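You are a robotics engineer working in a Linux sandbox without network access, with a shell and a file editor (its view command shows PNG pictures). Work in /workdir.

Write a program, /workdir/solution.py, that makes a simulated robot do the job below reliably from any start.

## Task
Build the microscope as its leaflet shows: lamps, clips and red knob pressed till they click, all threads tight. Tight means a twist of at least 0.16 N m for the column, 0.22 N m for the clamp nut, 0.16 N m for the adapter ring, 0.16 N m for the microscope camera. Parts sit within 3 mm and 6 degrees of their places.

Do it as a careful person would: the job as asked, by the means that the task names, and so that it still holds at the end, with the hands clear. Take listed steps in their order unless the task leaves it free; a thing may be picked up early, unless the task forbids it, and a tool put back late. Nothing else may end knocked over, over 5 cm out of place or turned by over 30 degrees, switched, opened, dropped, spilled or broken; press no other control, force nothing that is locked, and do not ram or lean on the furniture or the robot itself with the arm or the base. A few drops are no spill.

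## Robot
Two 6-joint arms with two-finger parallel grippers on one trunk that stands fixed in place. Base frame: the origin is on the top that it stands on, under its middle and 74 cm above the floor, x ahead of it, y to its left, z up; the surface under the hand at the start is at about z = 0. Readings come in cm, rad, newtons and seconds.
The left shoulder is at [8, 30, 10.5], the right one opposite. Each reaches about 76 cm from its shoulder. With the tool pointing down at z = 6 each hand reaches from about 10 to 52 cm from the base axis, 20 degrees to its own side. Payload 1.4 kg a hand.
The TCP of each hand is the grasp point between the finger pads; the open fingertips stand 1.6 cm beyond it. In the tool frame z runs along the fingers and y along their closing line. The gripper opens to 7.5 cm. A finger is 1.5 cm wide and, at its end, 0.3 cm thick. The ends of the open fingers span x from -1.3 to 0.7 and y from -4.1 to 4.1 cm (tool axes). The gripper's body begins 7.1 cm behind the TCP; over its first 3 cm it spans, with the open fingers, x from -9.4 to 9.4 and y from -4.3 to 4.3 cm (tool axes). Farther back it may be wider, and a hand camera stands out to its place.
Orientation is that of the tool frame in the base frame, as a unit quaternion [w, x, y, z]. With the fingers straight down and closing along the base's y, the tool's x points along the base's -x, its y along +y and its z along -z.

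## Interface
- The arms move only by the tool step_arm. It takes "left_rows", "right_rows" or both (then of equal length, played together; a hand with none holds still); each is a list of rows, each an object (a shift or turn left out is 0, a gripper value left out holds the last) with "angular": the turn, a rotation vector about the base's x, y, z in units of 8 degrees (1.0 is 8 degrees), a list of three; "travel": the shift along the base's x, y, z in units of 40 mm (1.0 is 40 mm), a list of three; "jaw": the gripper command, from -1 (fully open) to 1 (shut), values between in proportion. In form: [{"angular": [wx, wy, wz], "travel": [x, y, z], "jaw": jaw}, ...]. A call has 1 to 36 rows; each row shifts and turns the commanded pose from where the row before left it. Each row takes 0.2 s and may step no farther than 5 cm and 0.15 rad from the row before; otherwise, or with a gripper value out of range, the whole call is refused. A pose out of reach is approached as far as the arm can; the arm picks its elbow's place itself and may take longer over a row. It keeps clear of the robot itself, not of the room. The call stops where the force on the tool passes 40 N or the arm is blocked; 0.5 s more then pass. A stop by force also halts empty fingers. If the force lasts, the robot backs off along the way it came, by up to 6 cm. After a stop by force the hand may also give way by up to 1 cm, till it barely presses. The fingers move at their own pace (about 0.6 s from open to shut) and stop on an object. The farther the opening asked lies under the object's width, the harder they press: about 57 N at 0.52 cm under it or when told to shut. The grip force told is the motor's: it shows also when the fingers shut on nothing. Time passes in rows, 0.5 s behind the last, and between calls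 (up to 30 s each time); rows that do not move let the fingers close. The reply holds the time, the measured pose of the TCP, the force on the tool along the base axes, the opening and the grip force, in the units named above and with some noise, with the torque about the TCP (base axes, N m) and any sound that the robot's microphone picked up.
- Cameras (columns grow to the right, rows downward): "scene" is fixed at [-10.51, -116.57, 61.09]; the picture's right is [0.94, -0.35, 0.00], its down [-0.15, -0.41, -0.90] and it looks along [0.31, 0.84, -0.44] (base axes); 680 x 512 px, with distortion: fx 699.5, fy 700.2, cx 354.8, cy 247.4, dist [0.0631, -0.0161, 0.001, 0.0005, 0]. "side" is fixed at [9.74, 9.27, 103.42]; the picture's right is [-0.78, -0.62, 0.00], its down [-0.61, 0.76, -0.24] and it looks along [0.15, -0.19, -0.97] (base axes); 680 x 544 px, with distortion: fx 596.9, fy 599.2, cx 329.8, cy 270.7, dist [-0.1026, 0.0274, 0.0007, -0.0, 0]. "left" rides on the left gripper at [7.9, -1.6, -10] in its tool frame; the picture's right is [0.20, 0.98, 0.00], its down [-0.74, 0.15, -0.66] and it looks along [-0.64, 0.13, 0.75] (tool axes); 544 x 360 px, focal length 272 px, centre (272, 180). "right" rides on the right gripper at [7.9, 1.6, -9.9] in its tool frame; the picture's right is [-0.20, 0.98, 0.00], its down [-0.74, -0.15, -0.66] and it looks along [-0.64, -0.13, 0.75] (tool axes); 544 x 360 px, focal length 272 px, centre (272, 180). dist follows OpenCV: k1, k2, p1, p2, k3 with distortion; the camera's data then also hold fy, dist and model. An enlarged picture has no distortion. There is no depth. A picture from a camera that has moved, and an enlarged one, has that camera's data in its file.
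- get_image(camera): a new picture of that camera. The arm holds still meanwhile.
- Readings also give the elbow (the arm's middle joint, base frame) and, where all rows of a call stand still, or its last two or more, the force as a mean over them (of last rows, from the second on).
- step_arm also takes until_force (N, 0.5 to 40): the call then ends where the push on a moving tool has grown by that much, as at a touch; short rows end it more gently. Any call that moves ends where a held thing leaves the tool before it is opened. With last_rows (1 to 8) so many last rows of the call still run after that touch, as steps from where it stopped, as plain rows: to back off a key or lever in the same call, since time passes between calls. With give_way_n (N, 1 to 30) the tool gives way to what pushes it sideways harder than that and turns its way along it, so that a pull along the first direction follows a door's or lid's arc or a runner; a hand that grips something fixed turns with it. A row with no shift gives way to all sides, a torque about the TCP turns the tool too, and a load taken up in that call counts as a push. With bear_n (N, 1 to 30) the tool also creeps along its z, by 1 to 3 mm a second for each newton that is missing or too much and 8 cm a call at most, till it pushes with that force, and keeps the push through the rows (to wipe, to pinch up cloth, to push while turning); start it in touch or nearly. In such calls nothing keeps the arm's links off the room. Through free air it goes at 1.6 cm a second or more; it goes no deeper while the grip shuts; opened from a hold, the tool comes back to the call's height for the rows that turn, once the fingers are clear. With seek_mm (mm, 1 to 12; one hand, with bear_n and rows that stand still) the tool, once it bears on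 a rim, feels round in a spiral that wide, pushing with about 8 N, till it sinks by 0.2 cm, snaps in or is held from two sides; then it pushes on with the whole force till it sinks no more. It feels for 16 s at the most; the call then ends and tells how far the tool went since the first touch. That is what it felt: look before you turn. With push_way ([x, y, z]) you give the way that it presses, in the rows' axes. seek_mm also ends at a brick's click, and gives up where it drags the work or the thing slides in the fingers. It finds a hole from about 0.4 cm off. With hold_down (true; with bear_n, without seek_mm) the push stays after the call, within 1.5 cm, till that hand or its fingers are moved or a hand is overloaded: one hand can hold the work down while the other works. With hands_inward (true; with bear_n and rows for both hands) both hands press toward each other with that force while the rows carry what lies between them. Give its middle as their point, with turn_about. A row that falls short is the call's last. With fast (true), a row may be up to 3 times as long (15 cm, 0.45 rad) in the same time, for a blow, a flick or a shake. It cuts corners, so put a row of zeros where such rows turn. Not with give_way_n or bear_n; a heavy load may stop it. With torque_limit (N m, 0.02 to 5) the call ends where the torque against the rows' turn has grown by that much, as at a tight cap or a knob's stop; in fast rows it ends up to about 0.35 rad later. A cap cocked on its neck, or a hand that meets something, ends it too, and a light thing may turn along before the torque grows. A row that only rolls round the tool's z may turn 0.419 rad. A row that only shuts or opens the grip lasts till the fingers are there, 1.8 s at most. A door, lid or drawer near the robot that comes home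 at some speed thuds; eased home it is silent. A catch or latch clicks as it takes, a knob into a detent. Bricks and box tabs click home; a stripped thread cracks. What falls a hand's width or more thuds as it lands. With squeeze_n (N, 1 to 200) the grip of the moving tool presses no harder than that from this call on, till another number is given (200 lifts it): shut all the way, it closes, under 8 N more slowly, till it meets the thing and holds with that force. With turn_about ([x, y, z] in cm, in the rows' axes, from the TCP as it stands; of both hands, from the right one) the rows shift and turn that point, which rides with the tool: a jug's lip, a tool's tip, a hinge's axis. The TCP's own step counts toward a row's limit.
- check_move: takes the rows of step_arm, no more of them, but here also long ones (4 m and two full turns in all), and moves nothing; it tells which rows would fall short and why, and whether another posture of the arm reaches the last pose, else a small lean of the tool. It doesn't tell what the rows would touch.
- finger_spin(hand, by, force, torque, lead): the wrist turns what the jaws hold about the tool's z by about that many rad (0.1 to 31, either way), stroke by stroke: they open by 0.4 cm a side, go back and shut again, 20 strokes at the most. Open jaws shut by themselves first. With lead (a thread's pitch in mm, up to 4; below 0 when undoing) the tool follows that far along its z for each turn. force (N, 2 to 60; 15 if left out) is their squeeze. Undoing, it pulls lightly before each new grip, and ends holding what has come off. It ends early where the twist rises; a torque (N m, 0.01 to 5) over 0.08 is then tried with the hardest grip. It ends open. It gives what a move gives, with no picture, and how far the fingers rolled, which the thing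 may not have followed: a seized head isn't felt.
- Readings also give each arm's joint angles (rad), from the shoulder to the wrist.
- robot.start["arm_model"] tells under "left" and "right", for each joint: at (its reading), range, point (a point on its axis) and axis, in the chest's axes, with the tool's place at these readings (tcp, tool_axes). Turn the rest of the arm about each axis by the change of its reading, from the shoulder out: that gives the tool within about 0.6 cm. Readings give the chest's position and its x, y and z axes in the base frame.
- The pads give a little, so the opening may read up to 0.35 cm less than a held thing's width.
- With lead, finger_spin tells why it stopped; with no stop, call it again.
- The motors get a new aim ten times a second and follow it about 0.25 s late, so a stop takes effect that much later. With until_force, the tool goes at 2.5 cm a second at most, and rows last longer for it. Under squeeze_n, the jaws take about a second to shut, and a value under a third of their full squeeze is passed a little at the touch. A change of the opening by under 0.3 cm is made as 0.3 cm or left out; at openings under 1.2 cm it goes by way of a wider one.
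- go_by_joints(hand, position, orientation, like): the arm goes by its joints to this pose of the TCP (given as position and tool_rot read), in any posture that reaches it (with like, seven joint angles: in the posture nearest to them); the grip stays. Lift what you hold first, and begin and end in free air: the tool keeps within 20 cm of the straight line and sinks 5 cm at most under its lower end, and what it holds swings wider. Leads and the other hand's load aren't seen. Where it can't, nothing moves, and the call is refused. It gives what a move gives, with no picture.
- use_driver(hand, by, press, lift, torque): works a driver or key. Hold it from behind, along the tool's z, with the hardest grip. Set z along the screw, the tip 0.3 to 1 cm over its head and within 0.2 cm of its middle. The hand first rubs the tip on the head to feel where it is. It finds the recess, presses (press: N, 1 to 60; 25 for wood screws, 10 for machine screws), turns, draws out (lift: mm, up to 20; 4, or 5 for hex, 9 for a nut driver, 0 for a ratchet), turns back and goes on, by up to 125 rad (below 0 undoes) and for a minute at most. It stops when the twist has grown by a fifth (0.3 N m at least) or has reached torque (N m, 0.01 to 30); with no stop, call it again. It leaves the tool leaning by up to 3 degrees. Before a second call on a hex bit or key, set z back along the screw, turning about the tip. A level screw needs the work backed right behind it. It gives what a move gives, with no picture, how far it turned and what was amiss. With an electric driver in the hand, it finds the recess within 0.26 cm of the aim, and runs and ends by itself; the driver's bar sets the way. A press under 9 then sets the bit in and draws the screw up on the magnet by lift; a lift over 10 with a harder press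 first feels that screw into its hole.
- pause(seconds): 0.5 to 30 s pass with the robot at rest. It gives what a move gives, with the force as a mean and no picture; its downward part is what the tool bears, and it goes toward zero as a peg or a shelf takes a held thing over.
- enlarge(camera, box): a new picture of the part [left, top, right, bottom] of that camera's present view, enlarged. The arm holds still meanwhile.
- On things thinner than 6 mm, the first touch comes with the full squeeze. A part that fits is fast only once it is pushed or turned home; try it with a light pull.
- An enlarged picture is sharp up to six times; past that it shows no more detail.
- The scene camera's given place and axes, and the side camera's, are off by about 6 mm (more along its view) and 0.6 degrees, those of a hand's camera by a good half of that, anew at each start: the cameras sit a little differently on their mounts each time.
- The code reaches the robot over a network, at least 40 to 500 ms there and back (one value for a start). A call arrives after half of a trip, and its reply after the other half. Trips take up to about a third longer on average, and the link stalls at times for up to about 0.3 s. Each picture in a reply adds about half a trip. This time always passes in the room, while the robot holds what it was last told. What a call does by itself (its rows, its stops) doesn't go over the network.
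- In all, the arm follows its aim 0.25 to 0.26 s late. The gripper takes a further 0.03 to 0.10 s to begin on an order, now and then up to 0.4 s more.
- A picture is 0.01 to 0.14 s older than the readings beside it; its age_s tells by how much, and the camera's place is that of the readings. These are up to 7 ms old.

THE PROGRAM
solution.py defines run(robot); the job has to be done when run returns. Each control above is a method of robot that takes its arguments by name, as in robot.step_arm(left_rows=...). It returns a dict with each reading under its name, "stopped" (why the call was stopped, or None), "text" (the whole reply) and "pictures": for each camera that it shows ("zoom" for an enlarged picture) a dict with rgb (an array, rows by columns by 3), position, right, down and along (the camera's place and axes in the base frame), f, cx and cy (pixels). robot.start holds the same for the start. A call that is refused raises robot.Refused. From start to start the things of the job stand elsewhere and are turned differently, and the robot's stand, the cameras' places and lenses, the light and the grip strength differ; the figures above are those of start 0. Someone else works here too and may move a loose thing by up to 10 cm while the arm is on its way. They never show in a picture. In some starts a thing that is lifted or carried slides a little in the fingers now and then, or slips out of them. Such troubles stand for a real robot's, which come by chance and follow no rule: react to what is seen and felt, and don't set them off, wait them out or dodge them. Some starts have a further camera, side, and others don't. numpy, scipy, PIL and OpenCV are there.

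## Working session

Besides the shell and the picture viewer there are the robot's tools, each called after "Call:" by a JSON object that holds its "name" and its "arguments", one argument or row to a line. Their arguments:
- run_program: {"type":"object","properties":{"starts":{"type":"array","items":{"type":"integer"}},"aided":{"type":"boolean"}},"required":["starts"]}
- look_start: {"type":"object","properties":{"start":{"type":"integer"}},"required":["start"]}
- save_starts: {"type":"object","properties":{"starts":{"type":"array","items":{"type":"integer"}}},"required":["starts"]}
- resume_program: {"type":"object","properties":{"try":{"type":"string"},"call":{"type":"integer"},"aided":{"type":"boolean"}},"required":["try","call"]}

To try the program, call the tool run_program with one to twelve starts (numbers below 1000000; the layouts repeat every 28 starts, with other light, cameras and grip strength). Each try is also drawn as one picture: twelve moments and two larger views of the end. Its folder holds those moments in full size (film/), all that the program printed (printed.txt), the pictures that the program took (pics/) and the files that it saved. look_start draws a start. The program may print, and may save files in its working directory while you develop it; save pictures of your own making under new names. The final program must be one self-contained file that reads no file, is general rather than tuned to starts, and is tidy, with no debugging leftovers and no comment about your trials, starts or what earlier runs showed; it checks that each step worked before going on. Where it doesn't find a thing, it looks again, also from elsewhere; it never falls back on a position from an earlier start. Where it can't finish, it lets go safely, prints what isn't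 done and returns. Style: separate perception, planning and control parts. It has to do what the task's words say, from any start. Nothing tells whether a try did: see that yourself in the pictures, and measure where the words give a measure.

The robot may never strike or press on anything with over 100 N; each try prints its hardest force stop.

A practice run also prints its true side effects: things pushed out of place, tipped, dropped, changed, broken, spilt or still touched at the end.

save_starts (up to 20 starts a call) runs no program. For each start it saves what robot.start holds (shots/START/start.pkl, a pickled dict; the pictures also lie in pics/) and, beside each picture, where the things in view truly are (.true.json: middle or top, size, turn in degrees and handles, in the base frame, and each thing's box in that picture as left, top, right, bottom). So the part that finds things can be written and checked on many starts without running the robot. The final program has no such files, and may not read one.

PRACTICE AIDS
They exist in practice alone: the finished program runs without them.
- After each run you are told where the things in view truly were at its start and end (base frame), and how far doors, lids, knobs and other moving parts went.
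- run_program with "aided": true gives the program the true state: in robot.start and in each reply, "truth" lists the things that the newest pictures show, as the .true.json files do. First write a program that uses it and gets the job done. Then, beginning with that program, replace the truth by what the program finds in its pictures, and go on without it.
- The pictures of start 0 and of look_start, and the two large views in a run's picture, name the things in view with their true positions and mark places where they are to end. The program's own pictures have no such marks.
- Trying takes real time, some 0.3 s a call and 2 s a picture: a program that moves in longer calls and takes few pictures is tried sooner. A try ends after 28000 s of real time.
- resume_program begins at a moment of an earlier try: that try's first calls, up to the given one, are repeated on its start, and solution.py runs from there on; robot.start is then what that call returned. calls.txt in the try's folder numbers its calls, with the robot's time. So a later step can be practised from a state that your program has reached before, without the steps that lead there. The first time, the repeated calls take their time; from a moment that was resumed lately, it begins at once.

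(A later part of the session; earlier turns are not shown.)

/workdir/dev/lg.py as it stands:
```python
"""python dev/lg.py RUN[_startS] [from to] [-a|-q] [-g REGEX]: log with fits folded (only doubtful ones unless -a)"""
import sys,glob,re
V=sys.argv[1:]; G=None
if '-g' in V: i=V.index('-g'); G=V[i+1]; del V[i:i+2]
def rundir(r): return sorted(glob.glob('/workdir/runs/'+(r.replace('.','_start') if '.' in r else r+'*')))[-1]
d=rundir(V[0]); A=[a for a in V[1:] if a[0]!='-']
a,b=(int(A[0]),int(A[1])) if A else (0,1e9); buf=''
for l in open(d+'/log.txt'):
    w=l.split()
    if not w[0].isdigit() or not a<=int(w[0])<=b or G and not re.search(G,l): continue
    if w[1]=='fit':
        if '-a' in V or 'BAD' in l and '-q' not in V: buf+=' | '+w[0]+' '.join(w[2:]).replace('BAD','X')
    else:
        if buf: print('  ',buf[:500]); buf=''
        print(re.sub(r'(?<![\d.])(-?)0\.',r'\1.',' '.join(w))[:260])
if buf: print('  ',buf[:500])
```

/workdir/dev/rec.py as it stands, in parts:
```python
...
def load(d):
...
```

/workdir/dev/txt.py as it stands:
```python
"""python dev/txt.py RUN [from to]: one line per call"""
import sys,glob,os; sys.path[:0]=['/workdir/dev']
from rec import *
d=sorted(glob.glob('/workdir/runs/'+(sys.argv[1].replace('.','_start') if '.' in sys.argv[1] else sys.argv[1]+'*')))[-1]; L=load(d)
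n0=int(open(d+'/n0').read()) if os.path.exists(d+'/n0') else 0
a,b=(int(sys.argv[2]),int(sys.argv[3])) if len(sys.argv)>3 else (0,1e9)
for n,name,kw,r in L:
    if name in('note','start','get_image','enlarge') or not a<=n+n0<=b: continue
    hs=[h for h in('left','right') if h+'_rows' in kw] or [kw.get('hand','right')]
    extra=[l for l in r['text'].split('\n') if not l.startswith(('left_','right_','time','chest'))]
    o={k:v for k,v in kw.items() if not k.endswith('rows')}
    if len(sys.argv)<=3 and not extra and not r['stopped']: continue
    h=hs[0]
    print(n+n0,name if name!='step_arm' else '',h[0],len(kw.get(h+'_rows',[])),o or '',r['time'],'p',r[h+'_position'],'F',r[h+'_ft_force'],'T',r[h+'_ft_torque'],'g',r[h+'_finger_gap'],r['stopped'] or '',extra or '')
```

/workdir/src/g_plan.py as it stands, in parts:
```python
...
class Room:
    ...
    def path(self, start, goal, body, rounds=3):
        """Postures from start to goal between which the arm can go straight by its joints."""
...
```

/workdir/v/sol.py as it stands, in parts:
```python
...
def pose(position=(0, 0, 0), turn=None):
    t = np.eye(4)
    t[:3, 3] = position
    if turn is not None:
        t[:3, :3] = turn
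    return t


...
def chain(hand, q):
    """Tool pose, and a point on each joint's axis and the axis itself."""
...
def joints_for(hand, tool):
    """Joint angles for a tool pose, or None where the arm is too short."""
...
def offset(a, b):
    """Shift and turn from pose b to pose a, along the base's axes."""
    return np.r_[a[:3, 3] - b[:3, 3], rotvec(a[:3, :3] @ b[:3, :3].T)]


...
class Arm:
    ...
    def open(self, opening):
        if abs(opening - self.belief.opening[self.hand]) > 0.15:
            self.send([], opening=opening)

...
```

Call:
{"name": "run_program", "arguments": {
  "starts": [31,32,33,34,35,36,37,38,39,52,53,83]
}}

```text
start 31: the program ran to its end; ended at 1809 s after 1069 calls; force stops 0; side effects: none; picture: runs/054_start31/film.png
truly, at the start (base frame, cm): microscope base middle [33.1, -7.3, 2.0], turned -83.0 degrees; stage plate middle [22.2, -39.5, 1.8], turned -98.0 degrees; collar middle [16.2, 6.4, 0.6], turned -121.0 degrees; lamp bracket middle [31.3, 8.2, 1.0], turned -95.0 degrees; ring light middle [42.8, -22.2, 1.1], turned -99.0 degrees; spacer tube middle [32.0, 18.4, 2.3], turned -90.0 degrees; focus arm middle [25.9, -21.7, 2.0], turned -83.0 degrees; screen bracket middle [43.3, 13.3, 0.9], turned -90.0 degrees; brass washer middle [25.0, -31.6, 1.7], turned -98.0 degrees; zoom lens middle [38.2, 27.0, 4.8], turned -80.0 degrees; small monitor middle [37.3, -42.7, 4.4], turned -98.0 degrees; stage clip middle [30.4, -41.2, 1.9], turned -98.0 degrees; spot lamp middle [31.4, -31.5, 4.4], turned -98.0 degrees; stage clip middle [29.7, -45.6, 1.9], turned -98.0 degrees; spot lamp middle [30.7, -36.2, 4.4], turned -98.0 degrees; dimmer knob middle [36.6, 18.0, 0.9], turned -74.0 degrees
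truly, at the end (base frame, cm): microscope base middle [33.1, -7.3, 2.0], turned -83.0 degrees; stage plate middle [30.6, -7.6, 2.3], turned 36.0 degrees; collar middle [40.5, -6.4, 8.2], turned -169.0 degrees; lamp bracket middle [34.8, -7.1, 9.8], turned -82.0 degrees; ring light middle [30.6, -7.7, 10.1], turned -146.0 degrees; spacer tube middle [40.5, -6.4, 13.0], turned -88.0 degrees; focus arm middle [35.1, -7.1, 17.2], turned -82.0 degrees; screen bracket middle [41.4, -13.2, 20.2], turned -83.0 degrees; brass washer middle [40.4, -6.4, 21.0], turned -50.0 degrees; zoom lens middle [30.6, -7.7, 17.0], turned -13.0 degrees; small monitor middle [41.7, -15.8, 23.4], turned -83.0 degrees; stage clip middle [32.8, -5.1, 3.1], turned -82.0 degrees; spot lamp middle [35.4, -1.1, 5.6], turned -83.0 degrees; stage clip middle [33.3, -9.4, 3.1], turned -84.0 degrees; spot lamp middle [36.8, -12.7, 5.6], turned -83.0 degrees; dimmer knob middle [25.4, -14.1, 3.2], turned -158.0 degrees

start 32: the program ran to its end; ended at 1598 s after 867 calls; force stops 0; side effects: none; picture: runs/054_start32/film.png
truly, at the start (base frame, cm): microscope base middle [37.1, -7.4, 2.0], turned -83.0 degrees; stage plate middle [24.7, -38.0, 1.8], turned -102.0 degrees; collar middle [15.8, 12.3, 0.6], turned -105.0 degrees; lamp bracket middle [27.5, 9.1, 1.0], turned -89.0 degrees; ring light middle [42.9, -21.7, 1.1], turned -90.0 degrees; spacer tube middle [29.1, 17.3, 2.3], turned -95.0 degrees; focus arm middle [29.6, -21.2, 2.0], turned -90.0 degrees; screen bracket middle [46.6, 12.4, 0.9], turned -82.0 degrees; brass washer middle [27.9, -30.3, 1.7], turned -102.0 degrees; zoom lens middle [37.1, 21.4, 4.8], turned -89.0 degrees; small monitor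 middle [39.6, -42.1, 4.4], turned -102.0 degrees; stage clip middle [32.8, -40.2, 1.9], turned -102.0 degrees; spot lamp middle [34.3, -30.6, 4.4], turned -102.0 degrees; stage clip middle [31.9, -44.6, 1.9], turned -102.0 degrees; spot lamp middle [33.4, -35.2, 4.4], turned -102.0 degrees; dimmer knob middle [38.3, 11.8, 0.9], turned -76.0 degrees
truly, at the end (base frame, cm): microscope base middle [37.1, -7.4, 2.0], turned -83.0 degrees; stage plate middle [34.6, -7.7, 2.3], turned 37.0 degrees; collar middle [44.5, -6.5, 8.2], turned -154.0 degrees; lamp bracket middle [38.8, -7.1, 9.8], turned -84.0 degrees; ring light middle [34.6, -7.5, 10.1], turned -90.0 degrees; spacer tube middle [44.5, -6.5, 13.0], turned -110.0 degrees; focus arm middle [39.1, -6.8, 17.2], turned -87.0 degrees; screen bracket middle [44.7, -13.4, 20.2], turned -89.0 degrees; brass washer middle [44.5, -6.5, 21.0], turned -48.0 degrees; zoom lens middle [34.6, -7.1, 17.0], turned 104.0 degrees; small monitor middle [39.6, -42.1, 4.4], turned -102.0 degrees; stage clip middle [36.8, -5.2, 3.1], turned -83.0 degrees; spot lamp middle [39.4, -1.3, 5.6], turned -83.0 degrees; stage clip middle [37.4, -9.6, 3.1], turned -83.0 degrees; spot lamp middle [40.8, -12.8, 5.6], turned -84.0 degrees; dimmer knob middle [29.4, -14.2, 3.2], turned -171.0 degrees
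CRASH 867 RuntimeError('cut off') ['m:build:16', 'm:persist:207', 'd:keep:32']

start 33: the program ran to its end; ended at 1999 s after 1317 calls; force stops 0; side effects: none; picture: runs/054_start33/film.png
truly, at the start (base frame, cm): microscope base middle [28.3, -7.0, 2.0], turned -91.0 degrees; stage plate middle [25.8, -40.7, 1.8], turned -81.0 degrees; collar middle [18.5, 8.9, 0.6], turned -92.0 degrees; lamp bracket middle [29.8, 8.3, 1.0], turned -90.0 degrees; ring light middle [42.9, -20.8, 1.1], turned -88.0 degrees; spacer tube middle [32.1, 19.2, 2.3], turned -93.0 degrees; focus arm middle [30.8, -20.6, 2.0], turned -87.0 degrees; screen bracket middle [42.6, 14.3, 0.9], turned -93.0 degrees; brass washer middle [26.0, -32.3, 1.7], turned -81.0 degrees; zoom lens middle [37.5, 27.2, 4.8], turned -105.0 degrees; small monitor middle [41.1, -39.2, 4.4], turned -81.0 degrees; stage clip middle [34.1, -39.8, 1.9], turned -81.0 degrees; spot lamp middle [32.1, -30.3, 4.4], turned -81.0 degrees; stage clip middle [34.9, -44.3, 1.9], turned -81.0 degrees; spot lamp middle [32.9, -35.0, 4.4], turned -81.0 degrees; dimmer knob middle [28.4, 14.4, 0.9], turned -95.0 degrees
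truly, at the end (base frame, cm): microscope base middle [28.3, -7.0, 2.0], turned -91.0 degrees; stage plate middle [25.8, -7.0, 2.3], turned 66.0 degrees; collar middle [35.9, -7.1, 8.2], turned -98.0 degrees; lamp bracket middle [30.1, -7.0, 9.8], turned -91.0 degrees; ring light middle [25.9, -6.9, 10.2], turned -59.0 degrees; spacer tube middle [35.9, -7.1, 13.0], turned -124.0 degrees; focus arm middle [30.4, -7.0, 17.2], turned -91.0 degrees; screen bracket middle [35.7, -14.0, 20.2], turned -91.0 degrees; brass washer middle [35.8, -7.1, 21.0], turned -14.0 degrees; zoom lens middle [25.8, -7.0, 17.0], turned 159.0 degrees; small monitor middle [35.7, -16.5, 23.5], turned -91.0 degrees; stage clip middle [28.3, -4.8, 3.1], turned -90.0 degrees; spot lamp middle [31.4, -1.2, 5.6], turned -91.0 degrees; stage clip middle [28.3, -9.2, 3.1], turned -90.0 degrees; spot lamp middle [31.3, -12.8, 5.6], turned -92.0 degrees; dimmer knob middle [19.8, -12.7, 3.2], turned 150.0 degrees

start 34: the program ran to its end; ended at 2660 s after 1518 calls; force stops 0; side effects: none; picture: runs/054_start34/film.png
truly, at the start (base frame, cm): microscope base middle [34.8, -6.7, 2.0], turned -96.0 degrees; stage plate middle [30.4, -40.0, 1.8], turned -94.0 degrees; collar middle [14.9, 5.5, 0.6], turned -64.0 degrees; lamp bracket middle [30.2, 8.6, 1.0], turned -87.0 degrees; ring light middle [43.8, -21.5, 1.1], turned -111.0 degrees; spacer tube middle [25.0, 16.4, 2.3], turned -72.0 degrees; focus arm middle [28.8, -22.0, 2.0], turned -86.0 degrees; screen bracket middle [46.3, 12.7, 0.9], turned -79.0 degrees; brass washer middle [32.6, -32.0, 1.7], turned -94.0 degrees; zoom lens middle [38.5, 26.7, 4.8], turned -72.0 degrees; small monitor middle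 [45.7, -42.1, 4.4], turned -94.0 degrees; stage clip middle [38.7, -41.1, 1.9], turned -94.0 degrees; spot lamp middle [38.9, -31.4, 4.4], turned -94.0 degrees; stage clip middle [38.4, -45.6, 1.9], turned -94.0 degrees; spot lamp middle [38.6, -36.1, 4.4], turned -94.0 degrees; dimmer knob middle [34.0, 15.4, 0.9], turned -104.0 degrees
truly, at the end (base frame, cm): microscope base middle [34.8, -6.8, 2.0], turned -96.0 degrees; stage plate middle [32.3, -6.5, 2.3], turned -83.0 degrees; collar middle [42.3, -7.5, 8.2], turned -114.0 degrees; lamp bracket middle [36.5, -6.9, 9.8], turned -96.0 degrees; ring light middle [32.3, -6.2, 10.6], turned -81.0 degrees; spacer tube middle [42.3, -7.5, 13.0], turned -64.0 degrees; focus arm middle [36.8, -7.0, 17.2], turned -95.0 degrees; screen bracket middle [41.6, -14.3, 20.2], turned -95.0 degrees; brass washer middle [42.3, -7.5, 21.0], turned -88.0 degrees; zoom lens middle [32.2, -6.7, 17.0], turned -58.0 degrees; small monitor middle [41.3, -16.9, 23.5], turned -95.0 degrees; stage clip middle [35.0, -4.6, 3.1], turned -95.0 degrees; spot lamp middle [38.4, -1.3, 5.6], turned -95.0 degrees; stage clip middle [34.6, -8.9, 3.1], turned -96.0 degrees; spot lamp middle [37.3, -12.8, 5.6], turned -96.0 degrees; dimmer knob middle [25.8, -11.7, 3.2], turned -80.0 degrees

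start 35: the program ran to its end; ended at 2102 s after 1261 calls; force stops 0; side effects: none; picture: runs/054_start35/film.png
truly, at the start (base frame, cm): microscope base middle [35.1, -7.1, 2.0], turned -83.0 degrees; stage plate middle [32.9, -38.5, 1.8], turned -89.0 degrees; collar middle [11.4, 4.8, 0.6], turned -58.0 degrees; lamp bracket middle [30.7, 8.9, 1.0], turned -91.0 degrees; ring light middle [43.5, -21.2, 1.1], turned -84.0 degrees; spacer tube middle [24.4, 16.8, 2.3], turned -81.0 degrees; focus arm middle [29.6, -21.2, 2.0], turned -90.0 degrees; screen bracket middle [44.1, 15.5, 0.9], turned -75.0 degrees; brass washer middle [34.3, -30.3, 1.7], turned -89.0 degrees; zoom lens middle [35.7, 22.8, 4.8], turned -95.0 degrees; small monitor middle [48.3, -39.1, 4.4], turned -89.0 degrees; stage clip middle [41.3, -38.8, 1.9], turned -89.0 degrees; spot lamp middle [40.6, -29.1, 4.4], turned -89.0 degrees; stage clip middle [41.4, -43.3, 1.9], turned -89.0 degrees; spot lamp middle [40.7, -33.8, 4.4], turned -89.0 degrees; dimmer knob middle [30.9, 15.8, 0.9], turned -77.0 degrees
truly, at the end (base frame, cm): microscope base middle [35.1, -7.1, 2.0], turned -83.0 degrees; stage plate middle [32.6, -7.4, 2.3], turned 25.0 degrees; collar middle [42.5, -6.2, 8.2], turned -106.0 degrees; lamp bracket middle [36.8, -6.8, 9.8], turned -83.0 degrees; ring light middle [32.5, -7.3, 10.1], turned -105.0 degrees; spacer tube middle [42.5, -6.2, 13.0], turned -90.0 degrees; focus arm middle [37.1, -6.9, 17.2], turned -82.0 degrees; screen bracket middle [43.4, -12.9, 20.2], turned -82.0 degrees; brass washer middle [42.5, -6.2, 21.0], turned -74.0 degrees; zoom lens middle [32.5, -7.6, 17.0], turned -68.0 degrees; small monitor middle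 [43.7, -15.5, 23.5], turned -82.0 degrees; stage clip middle [34.8, -4.9, 3.1], turned -83.0 degrees; spot lamp middle [37.3, -0.9, 5.6], turned -84.0 degrees; stage clip middle [35.3, -9.3, 3.1], turned -83.0 degrees; spot lamp middle [38.8, -12.5, 5.6], turned -83.0 degrees; dimmer knob middle [27.3, -13.9, 3.2], turned -88.0 degrees

start 36: the program ran to its end; ended at 1875 s after 1160 calls; force stops 0; side effects: none; picture: runs/054_start36/film.png
truly, at the start (base frame, cm): microscope base middle [38.0, -6.9, 2.0], turned -99.0 degrees; stage plate middle [31.4, -38.3, 1.8], turned -98.0 degrees; collar middle [22.0, 19.1, 0.6], turned -103.0 degrees; lamp bracket middle [27.0, 9.2, 1.0], turned -90.0 degrees; ring light middle [43.2, -21.0, 1.1], turned -94.0 degrees; spacer tube middle [30.5, 16.4, 2.3], turned -97.0 degrees; focus arm middle [29.2, -21.2, 2.0], turned -89.0 degrees; screen bracket middle [43.9, 16.0, 0.9], turned -80.0 degrees; brass washer middle [34.1, -30.5, 1.7], turned -98.0 degrees; zoom lens middle [33.5, 23.3, 4.8], turned -108.0 degrees; small monitor middle [46.5, -41.5, 4.4], turned -98.0 degrees; stage clip middle [39.6, -40.0, 1.9], turned -98.0 degrees; spot lamp middle [40.5, -30.4, 4.4], turned -98.0 degrees; stage clip middle [39.0, -44.5, 1.9], turned -98.0 degrees; spot lamp middle [39.9, -35.0, 4.4], turned -98.0 degrees; dimmer knob middle [35.9, 16.5, 0.9], turned -78.0 degrees
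truly, at the end (base frame, cm): microscope base middle [38.0, -6.9, 2.0], turned -99.0 degrees; stage plate middle [35.6, -6.5, 2.3], turned -135.0 degrees; collar middle [45.4, -8.0, 8.2], turned -122.0 degrees; lamp bracket middle [39.7, -7.1, 9.8], turned -99.0 degrees; ring light middle [35.5, -6.4, 10.1], turned -122.0 degrees; spacer tube middle [45.4, -8.0, 13.0], turned -115.0 degrees; focus arm middle [40.0, -7.2, 17.2], turned -99.0 degrees; screen bracket middle [44.4, -14.8, 20.2], turned -98.0 degrees; brass washer middle [45.4, -8.0, 21.0], turned -85.0 degrees; zoom lens middle [35.6, -6.5, 17.0], turned -125.0 degrees; small monitor middle [44.0, -17.3, 23.5], turned -99.0 degrees; stage clip middle [38.3, -4.7, 3.1], turned -99.0 degrees; spot lamp middle [41.9, -1.6, 5.6], turned -99.0 degrees; stage clip middle [37.7, -9.0, 3.1], turned -99.0 degrees; spot lamp middle [40.1, -13.1, 5.6], turned -99.0 degrees; dimmer knob middle [28.7, -11.3, 3.2], turned -33.0 degrees

start 37: the program ran to its end; ended at 2190 s after 1106 calls; force stops 0; side effects: none; picture: runs/054_start37/film.png
truly, at the start (base frame, cm): microscope base middle [28.9, -5.9, 2.0], turned -94.0 degrees; stage plate middle [21.2, -38.7, 1.8], turned -100.0 degrees; collar middle [12.2, 5.6, 0.6], turned -108.0 degrees; lamp bracket middle [28.0, 8.3, 1.0], turned -95.0 degrees; ring light middle [43.0, -21.2, 1.1], turned -90.0 degrees; spacer tube middle [31.5, 15.5, 2.3], turned -86.0 degrees; focus arm middle [29.8, -20.4, 2.0], turned -83.0 degrees; screen bracket middle [43.8, 17.0, 0.9], turned -84.0 degrees; brass washer middle [24.2, -30.9, 1.7], turned -100.0 degrees; zoom lens middle [31.1, 21.7, 4.8], turned -96.0 degrees; small monitor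 middle [36.2, -42.4, 4.4], turned -100.0 degrees; stage clip middle [29.3, -40.7, 1.9], turned -100.0 degrees; spot lamp middle [30.6, -31.1, 4.4], turned -100.0 degrees; stage clip middle [28.6, -45.1, 1.9], turned -100.0 degrees; spot lamp middle [29.8, -35.7, 4.4], turned -100.0 degrees; dimmer knob middle [49.7, 11.4, 0.9], turned -60.0 degrees
truly, at the end (base frame, cm): microscope base middle [28.9, -5.9, 2.0], turned -94.0 degrees; stage plate middle [26.4, -5.7, 2.3], turned 11.0 degrees; collar middle [36.4, -6.4, 8.2], turned -151.0 degrees; lamp bracket middle [30.6, -6.0, 9.8], turned -94.0 degrees; ring light middle [26.5, -5.7, 10.1], turned -51.0 degrees; spacer tube middle [36.4, -6.4, 13.0], turned -143.0 degrees; focus arm middle [30.9, -6.1, 17.2], turned -94.0 degrees; screen bracket middle [35.8, -13.3, 20.2], turned -94.0 degrees; brass washer middle [36.3, -6.3, 21.0], turned -26.0 degrees; zoom lens middle [26.4, -5.8, 17.0], turned -84.0 degrees; small monitor middle [35.6, -15.8, 23.5], turned -94.0 degrees; stage clip middle [29.0, -3.7, 3.1], turned -93.0 degrees; spot lamp middle [32.3, -0.3, 5.6], turned -95.0 degrees; stage clip middle [28.7, -8.1, 3.1], turned -93.0 degrees; spot lamp middle [31.5, -11.9, 5.6], turned -94.0 degrees; dimmer knob middle [20.0, -11.1, 3.2], turned 172.0 degrees

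start 38: the program ran to its end; ended at 1956 s after 1221 calls; force stops 0; side effects: none; picture: runs/054_start38/film.png
truly, at the start (base frame, cm): microscope base middle [36.8, -7.1, 2.0], turned -97.0 degrees; stage plate middle [22.5, -40.0, 1.8], turned -94.0 degrees; collar middle [20.9, 18.0, 0.6], turned -85.0 degrees; lamp bracket middle [30.2, 7.3, 1.0], turned -90.0 degrees; ring light middle [41.1, -21.6, 1.1], turned -102.0 degrees; spacer tube middle [26.4, 14.9, 2.3], turned -107.0 degrees; focus arm middle [25.1, -23.5, 2.0], turned -92.0 degrees; screen bracket middle [45.8, 14.8, 0.9], turned -82.0 degrees; brass washer middle [24.7, -31.9, 1.7], turned -94.0 degrees; zoom lens middle [36.0, 21.7, 4.8], turned -68.0 degrees; small monitor middle [37.8, -42.1, 4.4], turned -94.0 degrees; stage clip middle [30.8, -41.1, 1.9], turned -94.0 degrees; spot lamp middle [31.1, -31.4, 4.4], turned -94.0 degrees; stage clip middle [30.5, -45.6, 1.9], turned -94.0 degrees; spot lamp middle [30.7, -36.1, 4.4], turned -94.0 degrees; dimmer knob middle [33.0, 15.5, 0.9], turned -86.0 degrees
truly, at the end (base frame, cm): microscope base middle [36.8, -7.1, 2.0], turned -97.0 degrees; stage plate middle [34.3, -6.7, 2.3], turned 61.0 degrees; collar middle [44.2, -8.1, 8.2], turned -122.0 degrees; lamp bracket middle [38.5, -7.2, 9.8], turned -98.0 degrees; ring light middle [34.3, -6.7, 10.1], turned -141.0 degrees; spacer tube middle [44.2, -8.1, 13.0], turned -170.0 degrees; focus arm middle [38.8, -7.3, 17.2], turned -98.0 degrees; screen bracket middle [43.3, -14.8, 20.2], turned -97.0 degrees; brass washer middle [44.1, -8.0, 21.0], turned -33.0 degrees; zoom lens middle [34.3, -6.7, 17.0], turned -56.0 degrees; small monitor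 middle [42.9, -17.3, 23.5], turned -97.0 degrees; stage clip middle [37.0, -4.9, 3.1], turned -97.0 degrees; spot lamp middle [40.5, -1.7, 5.6], turned -98.0 degrees; stage clip middle [36.5, -9.2, 3.1], turned -98.0 degrees; spot lamp middle [39.0, -13.2, 5.6], turned -98.0 degrees; dimmer knob middle [27.6, -11.7, 3.2], turned -5.0 degrees

start 39: the program ran to its end; ended at 1374 s after 896 calls; force stops 0; side effects: none; picture: runs/054_start39/film.png
truly, at the start (base frame, cm): microscope base middle [34.8, -5.9, 2.0], turned -89.0 degrees; stage plate middle [30.1, -40.0, 1.8], turned -92.0 degrees; collar middle [30.3, 22.3, 0.6], turned -51.0 degrees; lamp bracket middle [26.3, 8.0, 1.0], turned -90.0 degrees; ring light middle [35.5, -20.1, 1.1], turned -96.0 degrees; spacer tube middle [21.9, 15.7, 2.3], turned -85.0 degrees; focus arm middle [22.8, -20.3, 2.0], turned -80.0 degrees; screen bracket middle [46.3, 13.0, 0.9], turned -82.0 degrees; brass washer middle [32.0, -31.9, 1.7], turned -92.0 degrees; zoom lens middle [41.2, 26.5, 4.8], turned -72.0 degrees; small monitor middle [45.4, -41.6, 4.4], turned -92.0 degrees; stage clip middle [38.4, -40.8, 1.9], turned -92.0 degrees; spot lamp middle [38.4, -31.1, 4.4], turned -92.0 degrees; stage clip middle [38.3, -45.3, 1.9], turned -92.0 degrees; spot lamp middle [38.2, -35.8, 4.4], turned -92.0 degrees; dimmer knob middle [29.9, 16.7, 0.9], turned -91.0 degrees
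truly, at the end (base frame, cm): microscope base middle [34.8, -5.9, 2.0], turned -89.0 degrees; stage plate middle [32.2, -6.0, 2.3], turned 21.0 degrees; collar middle [42.2, -5.8, 8.2], turned -71.0 degrees; lamp bracket middle [36.4, -5.8, 9.8], turned -90.0 degrees; ring light middle [32.2, -5.8, 10.1], turned -67.0 degrees; spacer tube middle [42.2, -5.8, 13.0], turned -47.0 degrees; focus arm middle [36.8, -5.8, 17.2], turned -90.0 degrees; screen bracket middle [42.3, -12.7, 20.2], turned -90.0 degrees; brass washer middle [42.3, -5.8, 21.0], turned -64.0 degrees; zoom lens middle [32.3, -5.8, 17.0], turned 86.0 degrees; small monitor middle [45.4, -41.6, 4.4], turned -92.0 degrees; stage clip middle [34.7, -3.7, 3.1], turned -89.0 degrees; spot lamp middle [37.7, 0.0, 5.6], turned -90.0 degrees; stage clip middle [34.8, -8.1, 3.1], turned -89.0 degrees; spot lamp middle [37.9, -11.6, 5.6], turned -89.0 degrees; dimmer knob middle [26.4, -11.8, 3.2], turned 167.0 degrees
CRASH 896 RuntimeError('cut off') ['m:build:16', 'm:persist:207', 'd:keep:32']

start 52: the program ran to its end; ended at 988 s after 421 calls; force stops 0; side effects: none; picture: runs/054_start52/film.png
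truly, at the start (base frame, cm): microscope base middle [28.9, -6.7, 2.0], turned -95.0 degrees; stage plate middle [18.8, -38.3, 1.8], turned -94.0 degrees; collar middle [15.7, 9.5, 0.6], turned -82.0 degrees; lamp bracket middle [30.6, 8.5, 1.0], turned -91.0 degrees; ring light middle [44.8, -25.1, 1.1], turned -74.0 degrees; spacer tube middle [30.8, 16.4, 2.3], turned -86.0 degrees; focus arm middle [30.4, -22.1, 2.0], turned -89.0 degrees; screen bracket middle [43.7, 18.1, 0.9], turned -96.0 degrees; brass washer middle [21.0, -30.2, 1.7], turned -94.0 degrees; zoom lens middle [31.8, 22.6, 4.8], turned -107.0 degrees; small monitor middle [34.1, -40.5, 4.4], turned -94.0 degrees; stage clip middle [27.1, -39.4, 1.9], turned -94.0 degrees; spot lamp middle [27.4, -29.7, 4.4], turned -94.0 degrees; stage clip middle [26.8, -43.9, 1.9], turned -94.0 degrees; spot lamp middle [27.1, -34.4, 4.4], turned -94.0 degrees; dimmer knob middle [35.8, 16.5, 0.9], turned -89.0 degrees
truly, at the end (base frame, cm): microscope base middle [28.9, -6.7, 2.0], turned -95.0 degrees; stage plate middle [18.8, -38.3, 1.8], turned -94.0 degrees; collar middle [15.7, 9.5, 0.6], turned -82.0 degrees; lamp bracket middle [30.6, 8.5, 1.0], turned -91.0 degrees; ring light middle [44.8, -25.1, 1.1], turned -74.0 degrees; spacer tube middle [30.8, 16.4, 2.3], turned -86.0 degrees; focus arm middle [30.4, -22.1, 2.0], turned -89.0 degrees; screen bracket middle [43.7, 18.1, 0.9], turned -96.0 degrees; brass washer middle [21.0, -30.2, 1.7], turned -94.0 degrees; zoom lens middle [31.8, 22.6, 4.8], turned -107.0 degrees; small monitor middle [34.1, -40.5, 4.4], turned -94.0 degrees; stage clip middle [27.1, -39.4, 1.9], turned -94.0 degrees; spot lamp middle [27.4, -29.7, 4.4], turned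 -94.0 degrees; stage clip middle [26.8, -43.9, 1.9], turned -94.0 degrees; spot lamp middle [27.1, -34.4, 4.4], turned -94.0 degrees; dimmer knob middle [35.8, 16.5, 0.9], turned -89.0 degrees
CRASH 421 RuntimeError('cut off') ['m:build:14', 'm:persist:207', 'd:keep:32']

start 53: the program ran to its end; ended at 1480 s after 500 calls; force stops 0; side effects: none; picture: runs/054_start53/film.png
truly, at the start (base frame, cm): microscope base middle [28.9, -17.2, 2.0], turned -94.0 degrees; stage plate middle [30.6, -48.1, 1.8], turned -90.0 degrees; collar middle [18.9, 6.8, 0.6], turned -93.0 degrees; lamp bracket middle [29.1, -1.7, 1.0], turned -92.0 degrees; ring light middle [45.1, -29.8, 1.1], turned -84.0 degrees; spacer tube middle [17.0, -3.5, 2.3], turned -86.0 degrees; focus arm middle [29.6, -30.8, 2.0], turned -91.0 degrees; screen bracket middle [44.4, 3.5, 0.9], turned -111.0 degrees; brass washer middle [32.1, -39.9, 1.7], turned -90.0 degrees; zoom lens middle [36.0, 13.8, 4.8], turned -89.0 degrees; small monitor middle [46.0, -49.0, 4.4], turned -90.0 degrees; stage clip middle [38.9, -48.5, 1.9], turned -90.0 degrees; spot lamp middle [38.4, -38.8, 4.4], turned -90.0 degrees; stage clip middle [39.0, -53.0, 1.9], turned -90.0 degrees; spot lamp middle [38.4, -43.5, 4.4], turned -90.0 degrees; dimmer knob middle [28.9, 9.5, 0.9], turned -75.0 degrees
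truly, at the end (base frame, cm): microscope base middle [28.9, -17.2, 2.0], turned -94.0 degrees; stage plate middle [26.4, -17.1, 2.3], turned 50.0 degrees; collar middle [18.9, 6.8, 0.6], turned -93.0 degrees; lamp bracket middle [29.1, -1.7, 1.0], turned -92.0 degrees; ring light middle [45.1, -29.8, 1.1], turned -84.0 degrees; spacer tube middle [17.0, -3.5, 2.3], turned -86.0 degrees; focus arm middle [29.6, -30.8, 2.0], turned -91.0 degrees; screen bracket middle [44.4, 3.5, 0.9], turned -111.0 degrees; brass washer middle [32.1, -39.9, 1.7], turned -90.0 degrees; zoom lens middle [36.0, 13.8, 4.8], turned -89.0 degrees; small monitor middle [45.9, -49.0, 4.4], turned -90.0 degrees; stage clip middle [29.0, -15.1, 3.1], turned -94.0 degrees; spot lamp middle [32.3, -11.7, 5.6], turned -95.0 degrees; stage clip middle [28.7, -19.4, 3.1], turned -94.0 degrees; spot lamp middle [36.4, -44.1, 1.9], turned -80.0 degrees; dimmer knob middle [19.9, -22.4, 3.2], turned -52.0 degrees
CRASH 500 RuntimeError('cut off') ['m:build:16', 'm:persist:207', 'd:keep:32']

start 83: the program ran to its end; ended at 1051 s after 657 calls; force stops 0; side effects: scope column is still touched; picture: runs/054_start83/film.png
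truly, at the start (base frame, cm): microscope base middle [32.1, -7.1, 2.0], turned -98.0 degrees; stage plate middle [25.1, -39.0, 1.8], turned -92.0 degrees; collar middle [23.7, 14.9, 0.6], turned -93.0 degrees; lamp bracket middle [28.0, 7.3, 1.0], turned -90.0 degrees; ring light middle [41.1, -22.6, 1.1], turned -101.0 degrees; spacer tube middle [31.9, 17.2, 2.3], turned -93.0 degrees; focus arm middle [27.1, -21.8, 2.0], turned -96.0 degrees; screen bracket middle [42.3, 13.6, 0.9], turned -85.0 degrees; brass washer middle [27.0, -30.9, 1.7], turned -92.0 degrees; zoom lens middle [34.2, 23.1, 4.8], turned -88.0 degrees; small monitor middle [40.4, -40.6, 4.4], turned -92.0 degrees; stage clip middle [33.4, -39.8, 1.9], turned -92.0 degrees; spot lamp middle [33.4, -30.1, 4.4], turned -92.0 degrees; stage clip middle [33.2, -44.3, 1.9], turned -92.0 degrees; spot lamp middle [33.2, -34.8, 4.4], turned -92.0 degrees; dimmer knob middle [36.2, 13.7, 0.9], turned -90.0 degrees
truly, at the end (base frame, cm): microscope base middle [32.1, -7.2, 2.0], turned -99.0 degrees; stage plate middle [29.6, -6.8, 2.3], turned 19.0 degrees; collar middle [23.7, 14.9, 0.6], turned -93.0 degrees; lamp bracket middle [28.0, 7.3, 1.0], turned -90.0 degrees; ring light middle [41.1, -22.6, 1.1], turned -101.0 degrees; spacer tube middle [31.9, 17.2, 2.3], turned -93.0 degrees; focus arm middle [27.1, -21.8, 2.0], turned -96.0 degrees; screen bracket middle [42.3, 13.6, 0.9], turned -85.0 degrees; brass washer middle [27.0, -30.8, 1.7], turned -92.0 degrees; zoom lens middle [34.2, 23.1, 4.8], turned -88.0 degrees; small monitor middle [40.4, -40.6, 4.4], turned -92.0 degrees; stage clip middle [32.4, -5.0, 3.1], turned -99.0 degrees; spot lamp middle [36.0, -1.9, 5.6], turned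 -100.0 degrees; stage clip middle [31.7, -9.3, 3.1], turned -99.0 degrees; spot lamp middle [34.2, -13.4, 5.6], turned -99.0 degrees; dimmer knob middle [22.8, -11.6, 3.2], turned -56.0 degrees
CRASH 657 RuntimeError('cut off') ['m:build:16', 'm:persist:207', 'd:keep:32']
```

```bash
cd /workdir; for s in 31 32 33 34 35 36 37 38 39 52 53 83; do echo "== $s"; grep -a "TROUBLE\|REDO\|mistaken" runs/054_start$s/log.txt | cut -c1-110 | tr '\n' ';' | cut -c1-1300; echo; done
```

```text
== 31
604 TROUBLE no free path for the right arm;

== 32
855 TROUBLE the right hand was stopped: joint 4 at its end (1 is at the shoulder);859 TROUBLE the right arm was stopped on its way: joint 4 at its end (1 is at the shoulder);863 TROUBLE the right arm was stopped on its way: joint 4 at its end (1 is at the shoulder);867 TROUBLE the right arm was stopped on its way: joint 4 at its end (1 is at the shoulder);

== 33
680 TROUBLE no free path for the right arm;

== 34
836 TROUBLE the lens doesn't go in;

== 35
489 TROUBLE the ring light is not where it should be;1228 TROUBLE no hold in which the monitor can be put home;

== 36

== 37

== 38
476 TROUBLE the right arm was stopped on its way: stopped in row 5 (right hand): the held thing left the tool;;878 TROUBLE out of the left arm's reach;

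== 39
870 TROUBLE the right hand doesn't get to its hold;879 TROUBLE the right hand doesn't get to its hold;888 TROUBLE the right hand doesn't get to its hold;896 TROUBLE the right hand was stopped: the arm would meet the robot's body;

== 52
146 TROUBLE the adapter is not to be found;237 TROUBLE the adapter is not to be found;329 TROUBLE the adapter is not to be found;421 TROUBLE the adapter is not to be found;

== 53
285 TROUBLE the right hand was stopped: stopped in row 5 (right hand): the held thing left the tool; the comma;360 TROUBLE the lamp 2 is not to be found;433 TROUBLE the lamp 2 is not to be found;500 TROUBLE the lamp 2 is not to be found;

== 83
105 TROUBLE the adapter is not to be found;466 TROUBLE the column doesn't get tight;525 TROUBLE the column doesn't get tight;591 TROUBLE the column doesn't get tight;657 TROUBLE the column doesn't get tight;
```

```bash
cd /workdir && python dev/lg.py 054.32 835 868 -q | cut -c1-150; python dev/txt.py 054.32 850 860 | cut -c1-300; python - <<'EOF'
import sys; sys.path[:0]=['dev','src']
from m_build import *
from rec import load
print(JOINT_LOW,JOINT_HIGH)
for n,name,kw,r in load('runs/054_start32'):
    if 846<=n<=867 and name=='step_arm' and 'right_rows' in kw: print(n,len(kw['right_rows']),r['right_joint angles'],r['right_position'])
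EOF
python dev/lg.py 054.39 860 896 -q | cut -c1-150;python dev/txt.py 054.39 864 872 | cut -c1-300
```

```text
836 turn 120.00 .03 [-1.1 -1. 1.2] 1.97 .14 3.54
839 turn 120.00 .03 [-1.1 -1.9 2.3] .19 .08 3.50
842 turn 120.00 .05 [-2.7 -5.7 -.5] -.02 .02 3.50
845 turn 120.00 .05 [-1.8 -1.9 1. ] -.59 .01 3.54
848 turn 120.00 -.01 [-1.5 -2.1 1.1] -1.19 -.00 3.51
851 turn 120.00 .04 [-3. -1.9 1.1] -1.50 -.01 3.50
854 turn 120.00 -.03 [-2.7 -.4 3.7] -1.82 -.02 3.54
855 TROUBLE the right hand was stopped: joint 4 at its end (1 is at the shoulder)
855 SAVED trouble855 wall 2754 cpu 176
858 TURN adapter right 56.00 126.00 .25
859 TROUBLE the right arm was stopped on its way: joint 4 at its end (1 is at the shoulder)
859 SAVED trouble859 wall 2758 cpu 178
862 TURN adapter right 56.00 126.00 .25
863 TROUBLE the right arm was stopped on its way: joint 4 at its end (1 is at the shoulder)
863 SAVED trouble863 wall 2762 cpu 180
866 TURN adapter right 56.00 126.00 .25
867 TROUBLE the right arm was stopped on its way: joint 4 at its end (1 is at the shoulder)
867 SAVED trouble867 wall 2766 cpu 182
867 SAVED crash wall 2766 cpu 182
851  r 20 {'squeeze_n': 20} 1567.6 p [34.38, -7.16, 22.5] F [-3.0, -1.9, 1.1] T [-0.03, 0.06, 0.03] g 3.5  ["right joints allow a turn about the tool's z of: [0.698, -0.175]"]
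852  r 18  1572.3 p [35.1, -7.53, 22.84] F [-3.5, 0.0, -1.7] T [-0.02, -0.06, -0.03] g 4.9  ["right joints allow a turn about the tool's z of: [3.316, -0.873]"]
854  r 20 {'squeeze_n': 20} 1578.8 p [34.45, -7.02, 22.54] F [-2.7, -0.4, 3.7] T [0.09, 0.02, -0.04] g 3.54  ["right joints allow a turn about the tool's z of: [0.524, -0.175]"]
855  r 18  1580.5 p [34.38, -7.16, 22.53] F [0.1, 1.5, 1.0] T [-0.02, -0.02, 0.02] g 4.93  ['right hand out of reach, approached as far as the arm can: row 1 (row 1: joint 4 at its end (1 is at the shoulder); short by 0.0 cm and 0.052 rad)', "right joints allow a turn about the tool's z of: [0.0, 0.
856  l 1  1581.6 p [24.75, 34.42, 20.63] F [0.4, 1.1, 1.0] T [0.02, 0.0, 0.0] g 4.46  ["left joints allow a turn about the tool's z of: [2.269, -2.269]"]
857  r 1  1582.6 p [34.38, -7.16, 22.53] F [0.1, 1.3, 0.3] T [-0.01, 0.02, 0.0] g 4.93  ['right hand out of reach, approached as far as the arm can: row 1 (row 1: joint 4 at its end (1 is at the shoulder); short by 0.7 cm and 0.035 rad)', "right joints allow a turn about the tool's z of: [0.0, 0.0]"
858  r 4  1583.7 p [34.38, -7.16, 22.53] F [1.0, 1.1, 1.1] T [-0.01, 0.0, 0.02] g 4.93  ['right hand out of reach, approached as far as the arm can: row 1 (row 1: joint 4 at its end (1 is at the shoulder); short by 1.0 cm and 0.035 rad)', "right joints allow a turn about the tool's z of: [0.0, 0.0]"
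859  r 14  1586.6 p [34.38, -7.16, 22.52] F [0.1, 1.0, 1.1] T [-0.02, 0.02, 0.01] g 4.93  ['right hand out of reach, approached as far as the arm can: row 1 (row 1: joint 4 at its end (1 is at the shoulder); short by 1.6 cm and 0.07 rad)', "right joints allow a turn about the tool's z of: [0.0, 0.0]
860  l 1  1587.6 p [24.76, 34.28, 20.56] F [1.0, 0.9, 1.3] T [-0.02, 0.02, -0.04] g 4.46  ["left joints allow a turn about the tool's z of: [2.269, -2.269]"]
[-2.583 -1.536  0.035 -1.536  0.035 -2.059] [3.019 2.059 3.054 1.536 3.107 2.059]
846 17 [0.403, 0.103, 0.0, 1.424, 1.215, 0.78, -1.068] [35.07, -7.71, 22.91]
848 20 [0.93, 0.309, 0.0, 1.143, 1.571, 2.382, 1.33] [34.35, -7.21, 22.59]
849 17 [0.408, 0.096, 0.0, 1.433, 1.197, 0.787, -1.047] [35.09, -7.58, 22.9]
851 20 [0.932, 0.312, 0.0, 1.145, 1.571, 2.388, 1.333] [34.38, -7.16, 22.5]
852 18 [0.41, 0.094, 0.0, 1.436, 1.189, 0.791, -1.038] [35.1, -7.53, 22.84]
854 20 [0.93, 0.316, 0.0, 1.134, 1.571, 2.381, 1.33] [34.45, -7.02, 22.54]
855 18 [0.93, 0.309, 0.0, 1.145, 1.564, 2.381, 1.318] [34.38, -7.16, 22.53]
857 1 [0.93, 0.309, 0.0, 1.145, 1.564, 2.381, 1.318] [34.38, -7.16, 22.53]
858 4 [0.93, 0.309, 0.0, 1.145, 1.564, 2.381, 1.318] [34.38, -7.16, 22.53]
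859 14 [0.93, 0.309, 0.0, 1.147, 1.564, 2.381, 1.318] [34.38, -7.16, 22.52]
861 1 [0.93, 0.309, 0.0, 1.147, 1.562, 2.381, 1.318] [34.38, -7.16, 22.52]
862 4 [0.93, 0.309, 0.0, 1.147, 1.562, 2.381, 1.318] [34.38, -7.16, 22.52]
863 21 [0.93, 0.309, 0.0, 1.147, 1.562, 2.381, 1.318] [34.38, -7.16, 22.51]
865 1 [0.93, 0.309, 0.0, 1.147, 1.562, 2.381, 1.318] [34.37, -7.16, 22.51]
866 4 [0.93, 0.309, 0.0, 1.147, 1.562, 2.381, 1.318] [34.37, -7.16, 22.51]
867 18 [0.93, 0.309, 0.0, 1.147, 1.562, 2.381, 1.318] [34.37, -7.16, 22.5]
862 SAVED adapter wall 2595 cpu 176
865 TAKE camera right 35.00 180.00 2.80 (0, 0)
870 TROUBLE the right hand doesn't get to its hold
870 SAVED trouble870 wall 2602 cpu 178
874 TAKE camera right 53.93 180.00 2.80 (0, 0)
879 TROUBLE the right hand doesn't get to its hold
879 SAVED trouble879 wall 2608 cpu 180
883 TAKE camera right 56.86 180.00 2.80 (0, 0)
888 TROUBLE the right hand doesn't get to its hold
888 SAVED trouble888 wall 2614 cpu 181
893 TAKE camera right 33.79 180.00 1.20 (0, 0)
896 TROUBLE the right hand was stopped: the arm would meet the robot's body
896 SAVED trouble896 wall 2620 cpu 182
896 SAVED crash wall 2620 cpu 182
864  l 5  1341.0 p [21.25, 43.3, 21.3] F [0.3, -1.0, -0.2] T [0.01, 0.0, 0.01] g 4.54  ["left joints allow a turn about the tool's z of: [2.269, -2.269]"]
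865  r 16  1345.0 p [13.72, 17.84, 9.29] F [-0.2, -0.9, 0.7] T [-0.02, 0.02, -0.06] g 6.1  ["right joints allow a turn about the tool's z of: [2.443, -1.745]"]
868  r 3  1346.6 p [12.92, 19.08, 7.52] F [-0.3, -2.6, -0.6] T [0.03, 0.0, 0.0] g 6.1  ["right joints allow a turn about the tool's z of: [2.443, -1.745]"]
870  r 4  1347.9 p [12.82, 19.35, 7.08] F [-0.7, -2.2, 0.0] T [-0.04, -0.02, 0.01] g 6.1  ["right hand out of reach, approached as far as the arm can: row 2 (row 2: the arm would meet the robot's body; short by 0.5 cm and 0.0 rad)", "right joints allow a turn about the tool's z of: [2.443, -1.745]"]
871  l 1  1348.7 p [21.2, 43.35, 21.29] F [-0.3, -0.3, -0.3] T [0.03, -0.04, 0.05] g 4.54  ["left joints allow a turn about the tool's z of: [2.269, -2.269]"]
872  r 1  1349.5 p [12.85, 19.37, 7.05] F [-0.4, -1.6, -0.3] T [-0.02, 0.0, 0.01] g 6.1  ["right joints allow a turn about the tool's z of: [2.443, -1.745]"]
```

```bash
cd /workdir && cat > t60.py <<'EOF'
import sys,pickle; sys.path[:0]=['dev','src']
from m_build import *
from rec import load
np.set_printoptions(suppress=True,precision=2,linewidth=200)
d='runs/054_start32'; S=pickle.load(open(d+'/state_lens.pkl','rb')); aim=S['arms']['right'][0]
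for n,name,kw,r in load(d):
    if S['call']<n<=859 and name=='step_arm' and 'right_rows' in kw:
        for w in kw['right_rows']: aim=pose(aim[:3,3]+4*np.array(w.get('travel',[0,0,0])),rot(np.array(w.get('angular',[0,0,0]))*8*DEG)@aim[:3,:3])
        q=np.delete(r['right_joint angles'],2); qa=joints_for('right',aim)
        if n>800: print(n,len(kw['right_rows']),'aim q',qa,'read-aim',None if qa is None else q-qa,offset(chain('right',q)[0],aim)*SHOW,r['right_finger_gap'])
EOF
python t60.py | cut -c1-200; python dev/lg.py 054.32 800 836 -q | cut -c1-100 | tr '\n' ';'
```

```text
808 31 aim q [-0.06  0.13  1.56  1.21  0.7   1.83] read-aim [-0.   -0.01  0.01 -0.01 -0.   -0.  ] [-0.1  -0.03  0.02  0.2  -0.63  0.04] 2.7
822 1 aim q [-0.06  0.13  1.56  1.21  0.7   1.83] read-aim [-0.   -0.01  0.01 -0.01  0.   -0.  ] [-0.09 -0.06 -0.04 -0.06 -0.27 -0.03] 4.9
824 27 aim q [ 0.64 -0.31  1.74  0.87  1.56 -0.04] read-aim [-0.    0.   -0.    0.   -0.01  0.  ] [-0.09  0.08  0.01  0.47  0.42  0.13] 4.9
827 5 aim q [ 0.64 -0.23  1.8   0.72  1.57 -0.05] read-aim [ 0.   -0.01  0.   -0.   -0.01  0.  ] [-0.24  0.1   0.03  0.39  0.16  0.32] 4.9
828 9 aim q [ 0.36  0.15  1.34  1.35  0.73 -1.23] read-aim [ 0.   -0.01  0.02 -0.01 -0.    0.01] [-0.17  0.1  -0.14  0.1   0.1  -0.1 ] 4.9
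830 18 aim q [0.9  0.19 1.31 1.42 2.35 1.16] read-aim [ 0.   -0.02  0.01 -0.03  0.02 -0.01] [ 0.33  0.09  0.65  0.94 -2.13  0.15] 3.48
831 17 aim q [ 0.36  0.16  1.34  1.35  0.73 -1.23] read-aim [-0.   -0.    0.01 -0.   -0.   -0.  ] [-0.15 -0.03 -0.12  0.06  0.33  0.03] 4.89
833 19 aim q [0.91 0.21 1.28 1.44 2.36 1.2 ] read-aim [ 0.01 -0.02 -0.   -0.03  0.01 -0.01] [ 0.22  0.43  0.78  1.44 -1.92  0.64] 3.5
834 17 aim q [ 0.37  0.14  1.36  1.33  0.74 -1.2 ] read-aim [ 0.   -0.    0.01 -0.   -0.   -0.  ] [-0.12  0.02 -0.13 -0.04  0.12  0.15] 4.9
836 19 aim q [0.92 0.25 1.24 1.49 2.36 1.24] read-aim [ 0.   -0.03  0.01 -0.04  0.   -0.01] [ 0.12  0.26  0.62  1.74 -1.47  0.65] 3.54
837 17 aim q [ 0.38  0.13  1.38  1.29  0.75 -1.15] read-aim [ 0.   -0.    0.01 -0.01 -0.   -0.  ] [-0.12  0.1  -0.02  0.22 -0.09  0.27] 4.93
839 19 aim q [0.93 0.29 1.19 1.54 2.37 1.3 ] read-aim [ 0.   -0.03  0.01 -0.02  0.01 -0.01] [ 0.02 -0.05  0.66  0.89 -1.46  0.44] 3.5
840 17 aim q [ 0.39  0.11  1.41  1.24  0.77 -1.09] read-aim [ 0.   -0.    0.01 -0.01  0.    0.  ] [-0.01  0.11 -0.13  0.06 -0.17  0.16] 4.9
842 19 aim q [0.93 0.3  1.17 1.54 2.37 1.31] read-aim [-0.   -0.02  0.01 -0.    0.   -0.01] [-0.05 -0.41  0.48  0.06 -0.47  0.28] 3.5
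843 17 aim q [ 0.4   0.12  1.4   1.25  0.78 -1.09] read-aim [ 0.   -0.    0.01 -0.02  0.   -0.  ] [ 0.06  0.09 -0.28  0.06 -0.19  0.13] 4.9
845 19 aim q [0.93 0.32 1.15 1.54 2.37 1.33] read-aim [ 0.   -0.02  0.01  0.01  0.01 -0.01] [-0.39 -0.66  0.47 -0.9  -0.    0.52] 3.54
846 17 aim q [ 0.4   0.11  1.4   1.23  0.78 -1.07] read-aim [-0.   -0.01  0.02 -0.02 -0.   -0.  ] [-0.01  0.03 -0.22  0.31 -0.17  0.08] 4.93
848 20 aim q [0.93 0.33 1.14 1.54 2.38 1.35] read-aim [-0.   -0.02  0.01  0.03  0.01 -0.02] [-0.55 -1.    0.49 -1.68  0.75  0.54] 3.51
849 17 aim q [ 0.41  0.1   1.42  1.21  0.79 -1.05] read-aim [-0.   -0.01  0.02 -0.02 -0.    0.  ] [ 0.03  0.05 -0.17  0.35 -0.17  0.01] 4.91
851 20 aim q [0.93 0.34 1.13 1.54 2.38 1.36] read-aim [-0.   -0.02  0.02  0.03  0.01 -0.02] [-0.62 -1.21  0.37 -2.46  0.93  0.8 ] 3.5
852 18 aim q [ 0.41  0.1   1.42  1.2   0.8  -1.04] read-aim [-0.   -0.    0.01 -0.02 -0.    0.  ] [ 0.09  0.04 -0.16  0.34 -0.19 -0.  ] 4.9
854 20 aim q [0.93 0.34 1.12 1.54 2.38 1.37] read-aim [-0.   -0.02  0.02  0.03  0.   -0.04] [-0.67 -1.24  0.4  -2.53  1.32  1.19] 3.54
855 18 aim q [ 0.41  0.09  1.43  1.2   0.8  -1.03] read-aim [ 0.52  0.22 -0.28  0.37  1.58  2.35] [  -0.64    0.37   -0.51   -3.84    1.26 -118.85] 4.93
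857 1 aim q [ 0.4   0.12  1.36  1.29  0.8  -1.09] read-aim [ 0.53  0.19 -0.22  0.27  1.58  2.41] [  -0.4     1.17   -0.94   -3.24   -0.7  -120.28] 4.93
858 4 aim q [ 0.46  0.08  1.37  1.15  0.77 -1.  ] read-aim [ 0.47  0.23 -0.23  0.41  1.61  2.32] [  -0.36   -1.82   -3.36   -2.08    8.   -121.39] 4.93
859 14 aim q None read-aim None [  2.91   1.95  -6.47  -3.45 -11.1  167.93] 4.93
801 at grasp [-.06 -.15 -.15 .45 -.05 .2 ];802 width 3.47 3.60;804 in hand False [ . -.04 -.05 -.15 -.39 .47] force [ .1 .1 -1.5];807 remeasured left 1 [-.22 -.08 .76 -4.62 .94 .19];810 remeasured right [-.21 -.28 .82 -3.74 1.22 -.14];815 aligned [ .04 -.01 1.13 .4 -.04 -.11];816 lowered .15 [-.02 -.13 .1 -.11 -.14 -.14] [ 3.4 -5.2 2.9];819 let go [-.02 -.13 .1 -.11 -.14 -.14];821 END adapter [ .04 .01 .23 -.15 .3 -. ];821 TURN adapter right 49.00 120.00 .25;830 turn 120.00 .05 [ .2 -2.9 1.3] 4.37 .24 3.48;833 turn 120.00 .11 [-2.1 -3.6 . ] 3.42 .19 3.50;836 turn 120.00 .03 [-1.1 -1. 1.2] 1.97 .14 3.54;
```

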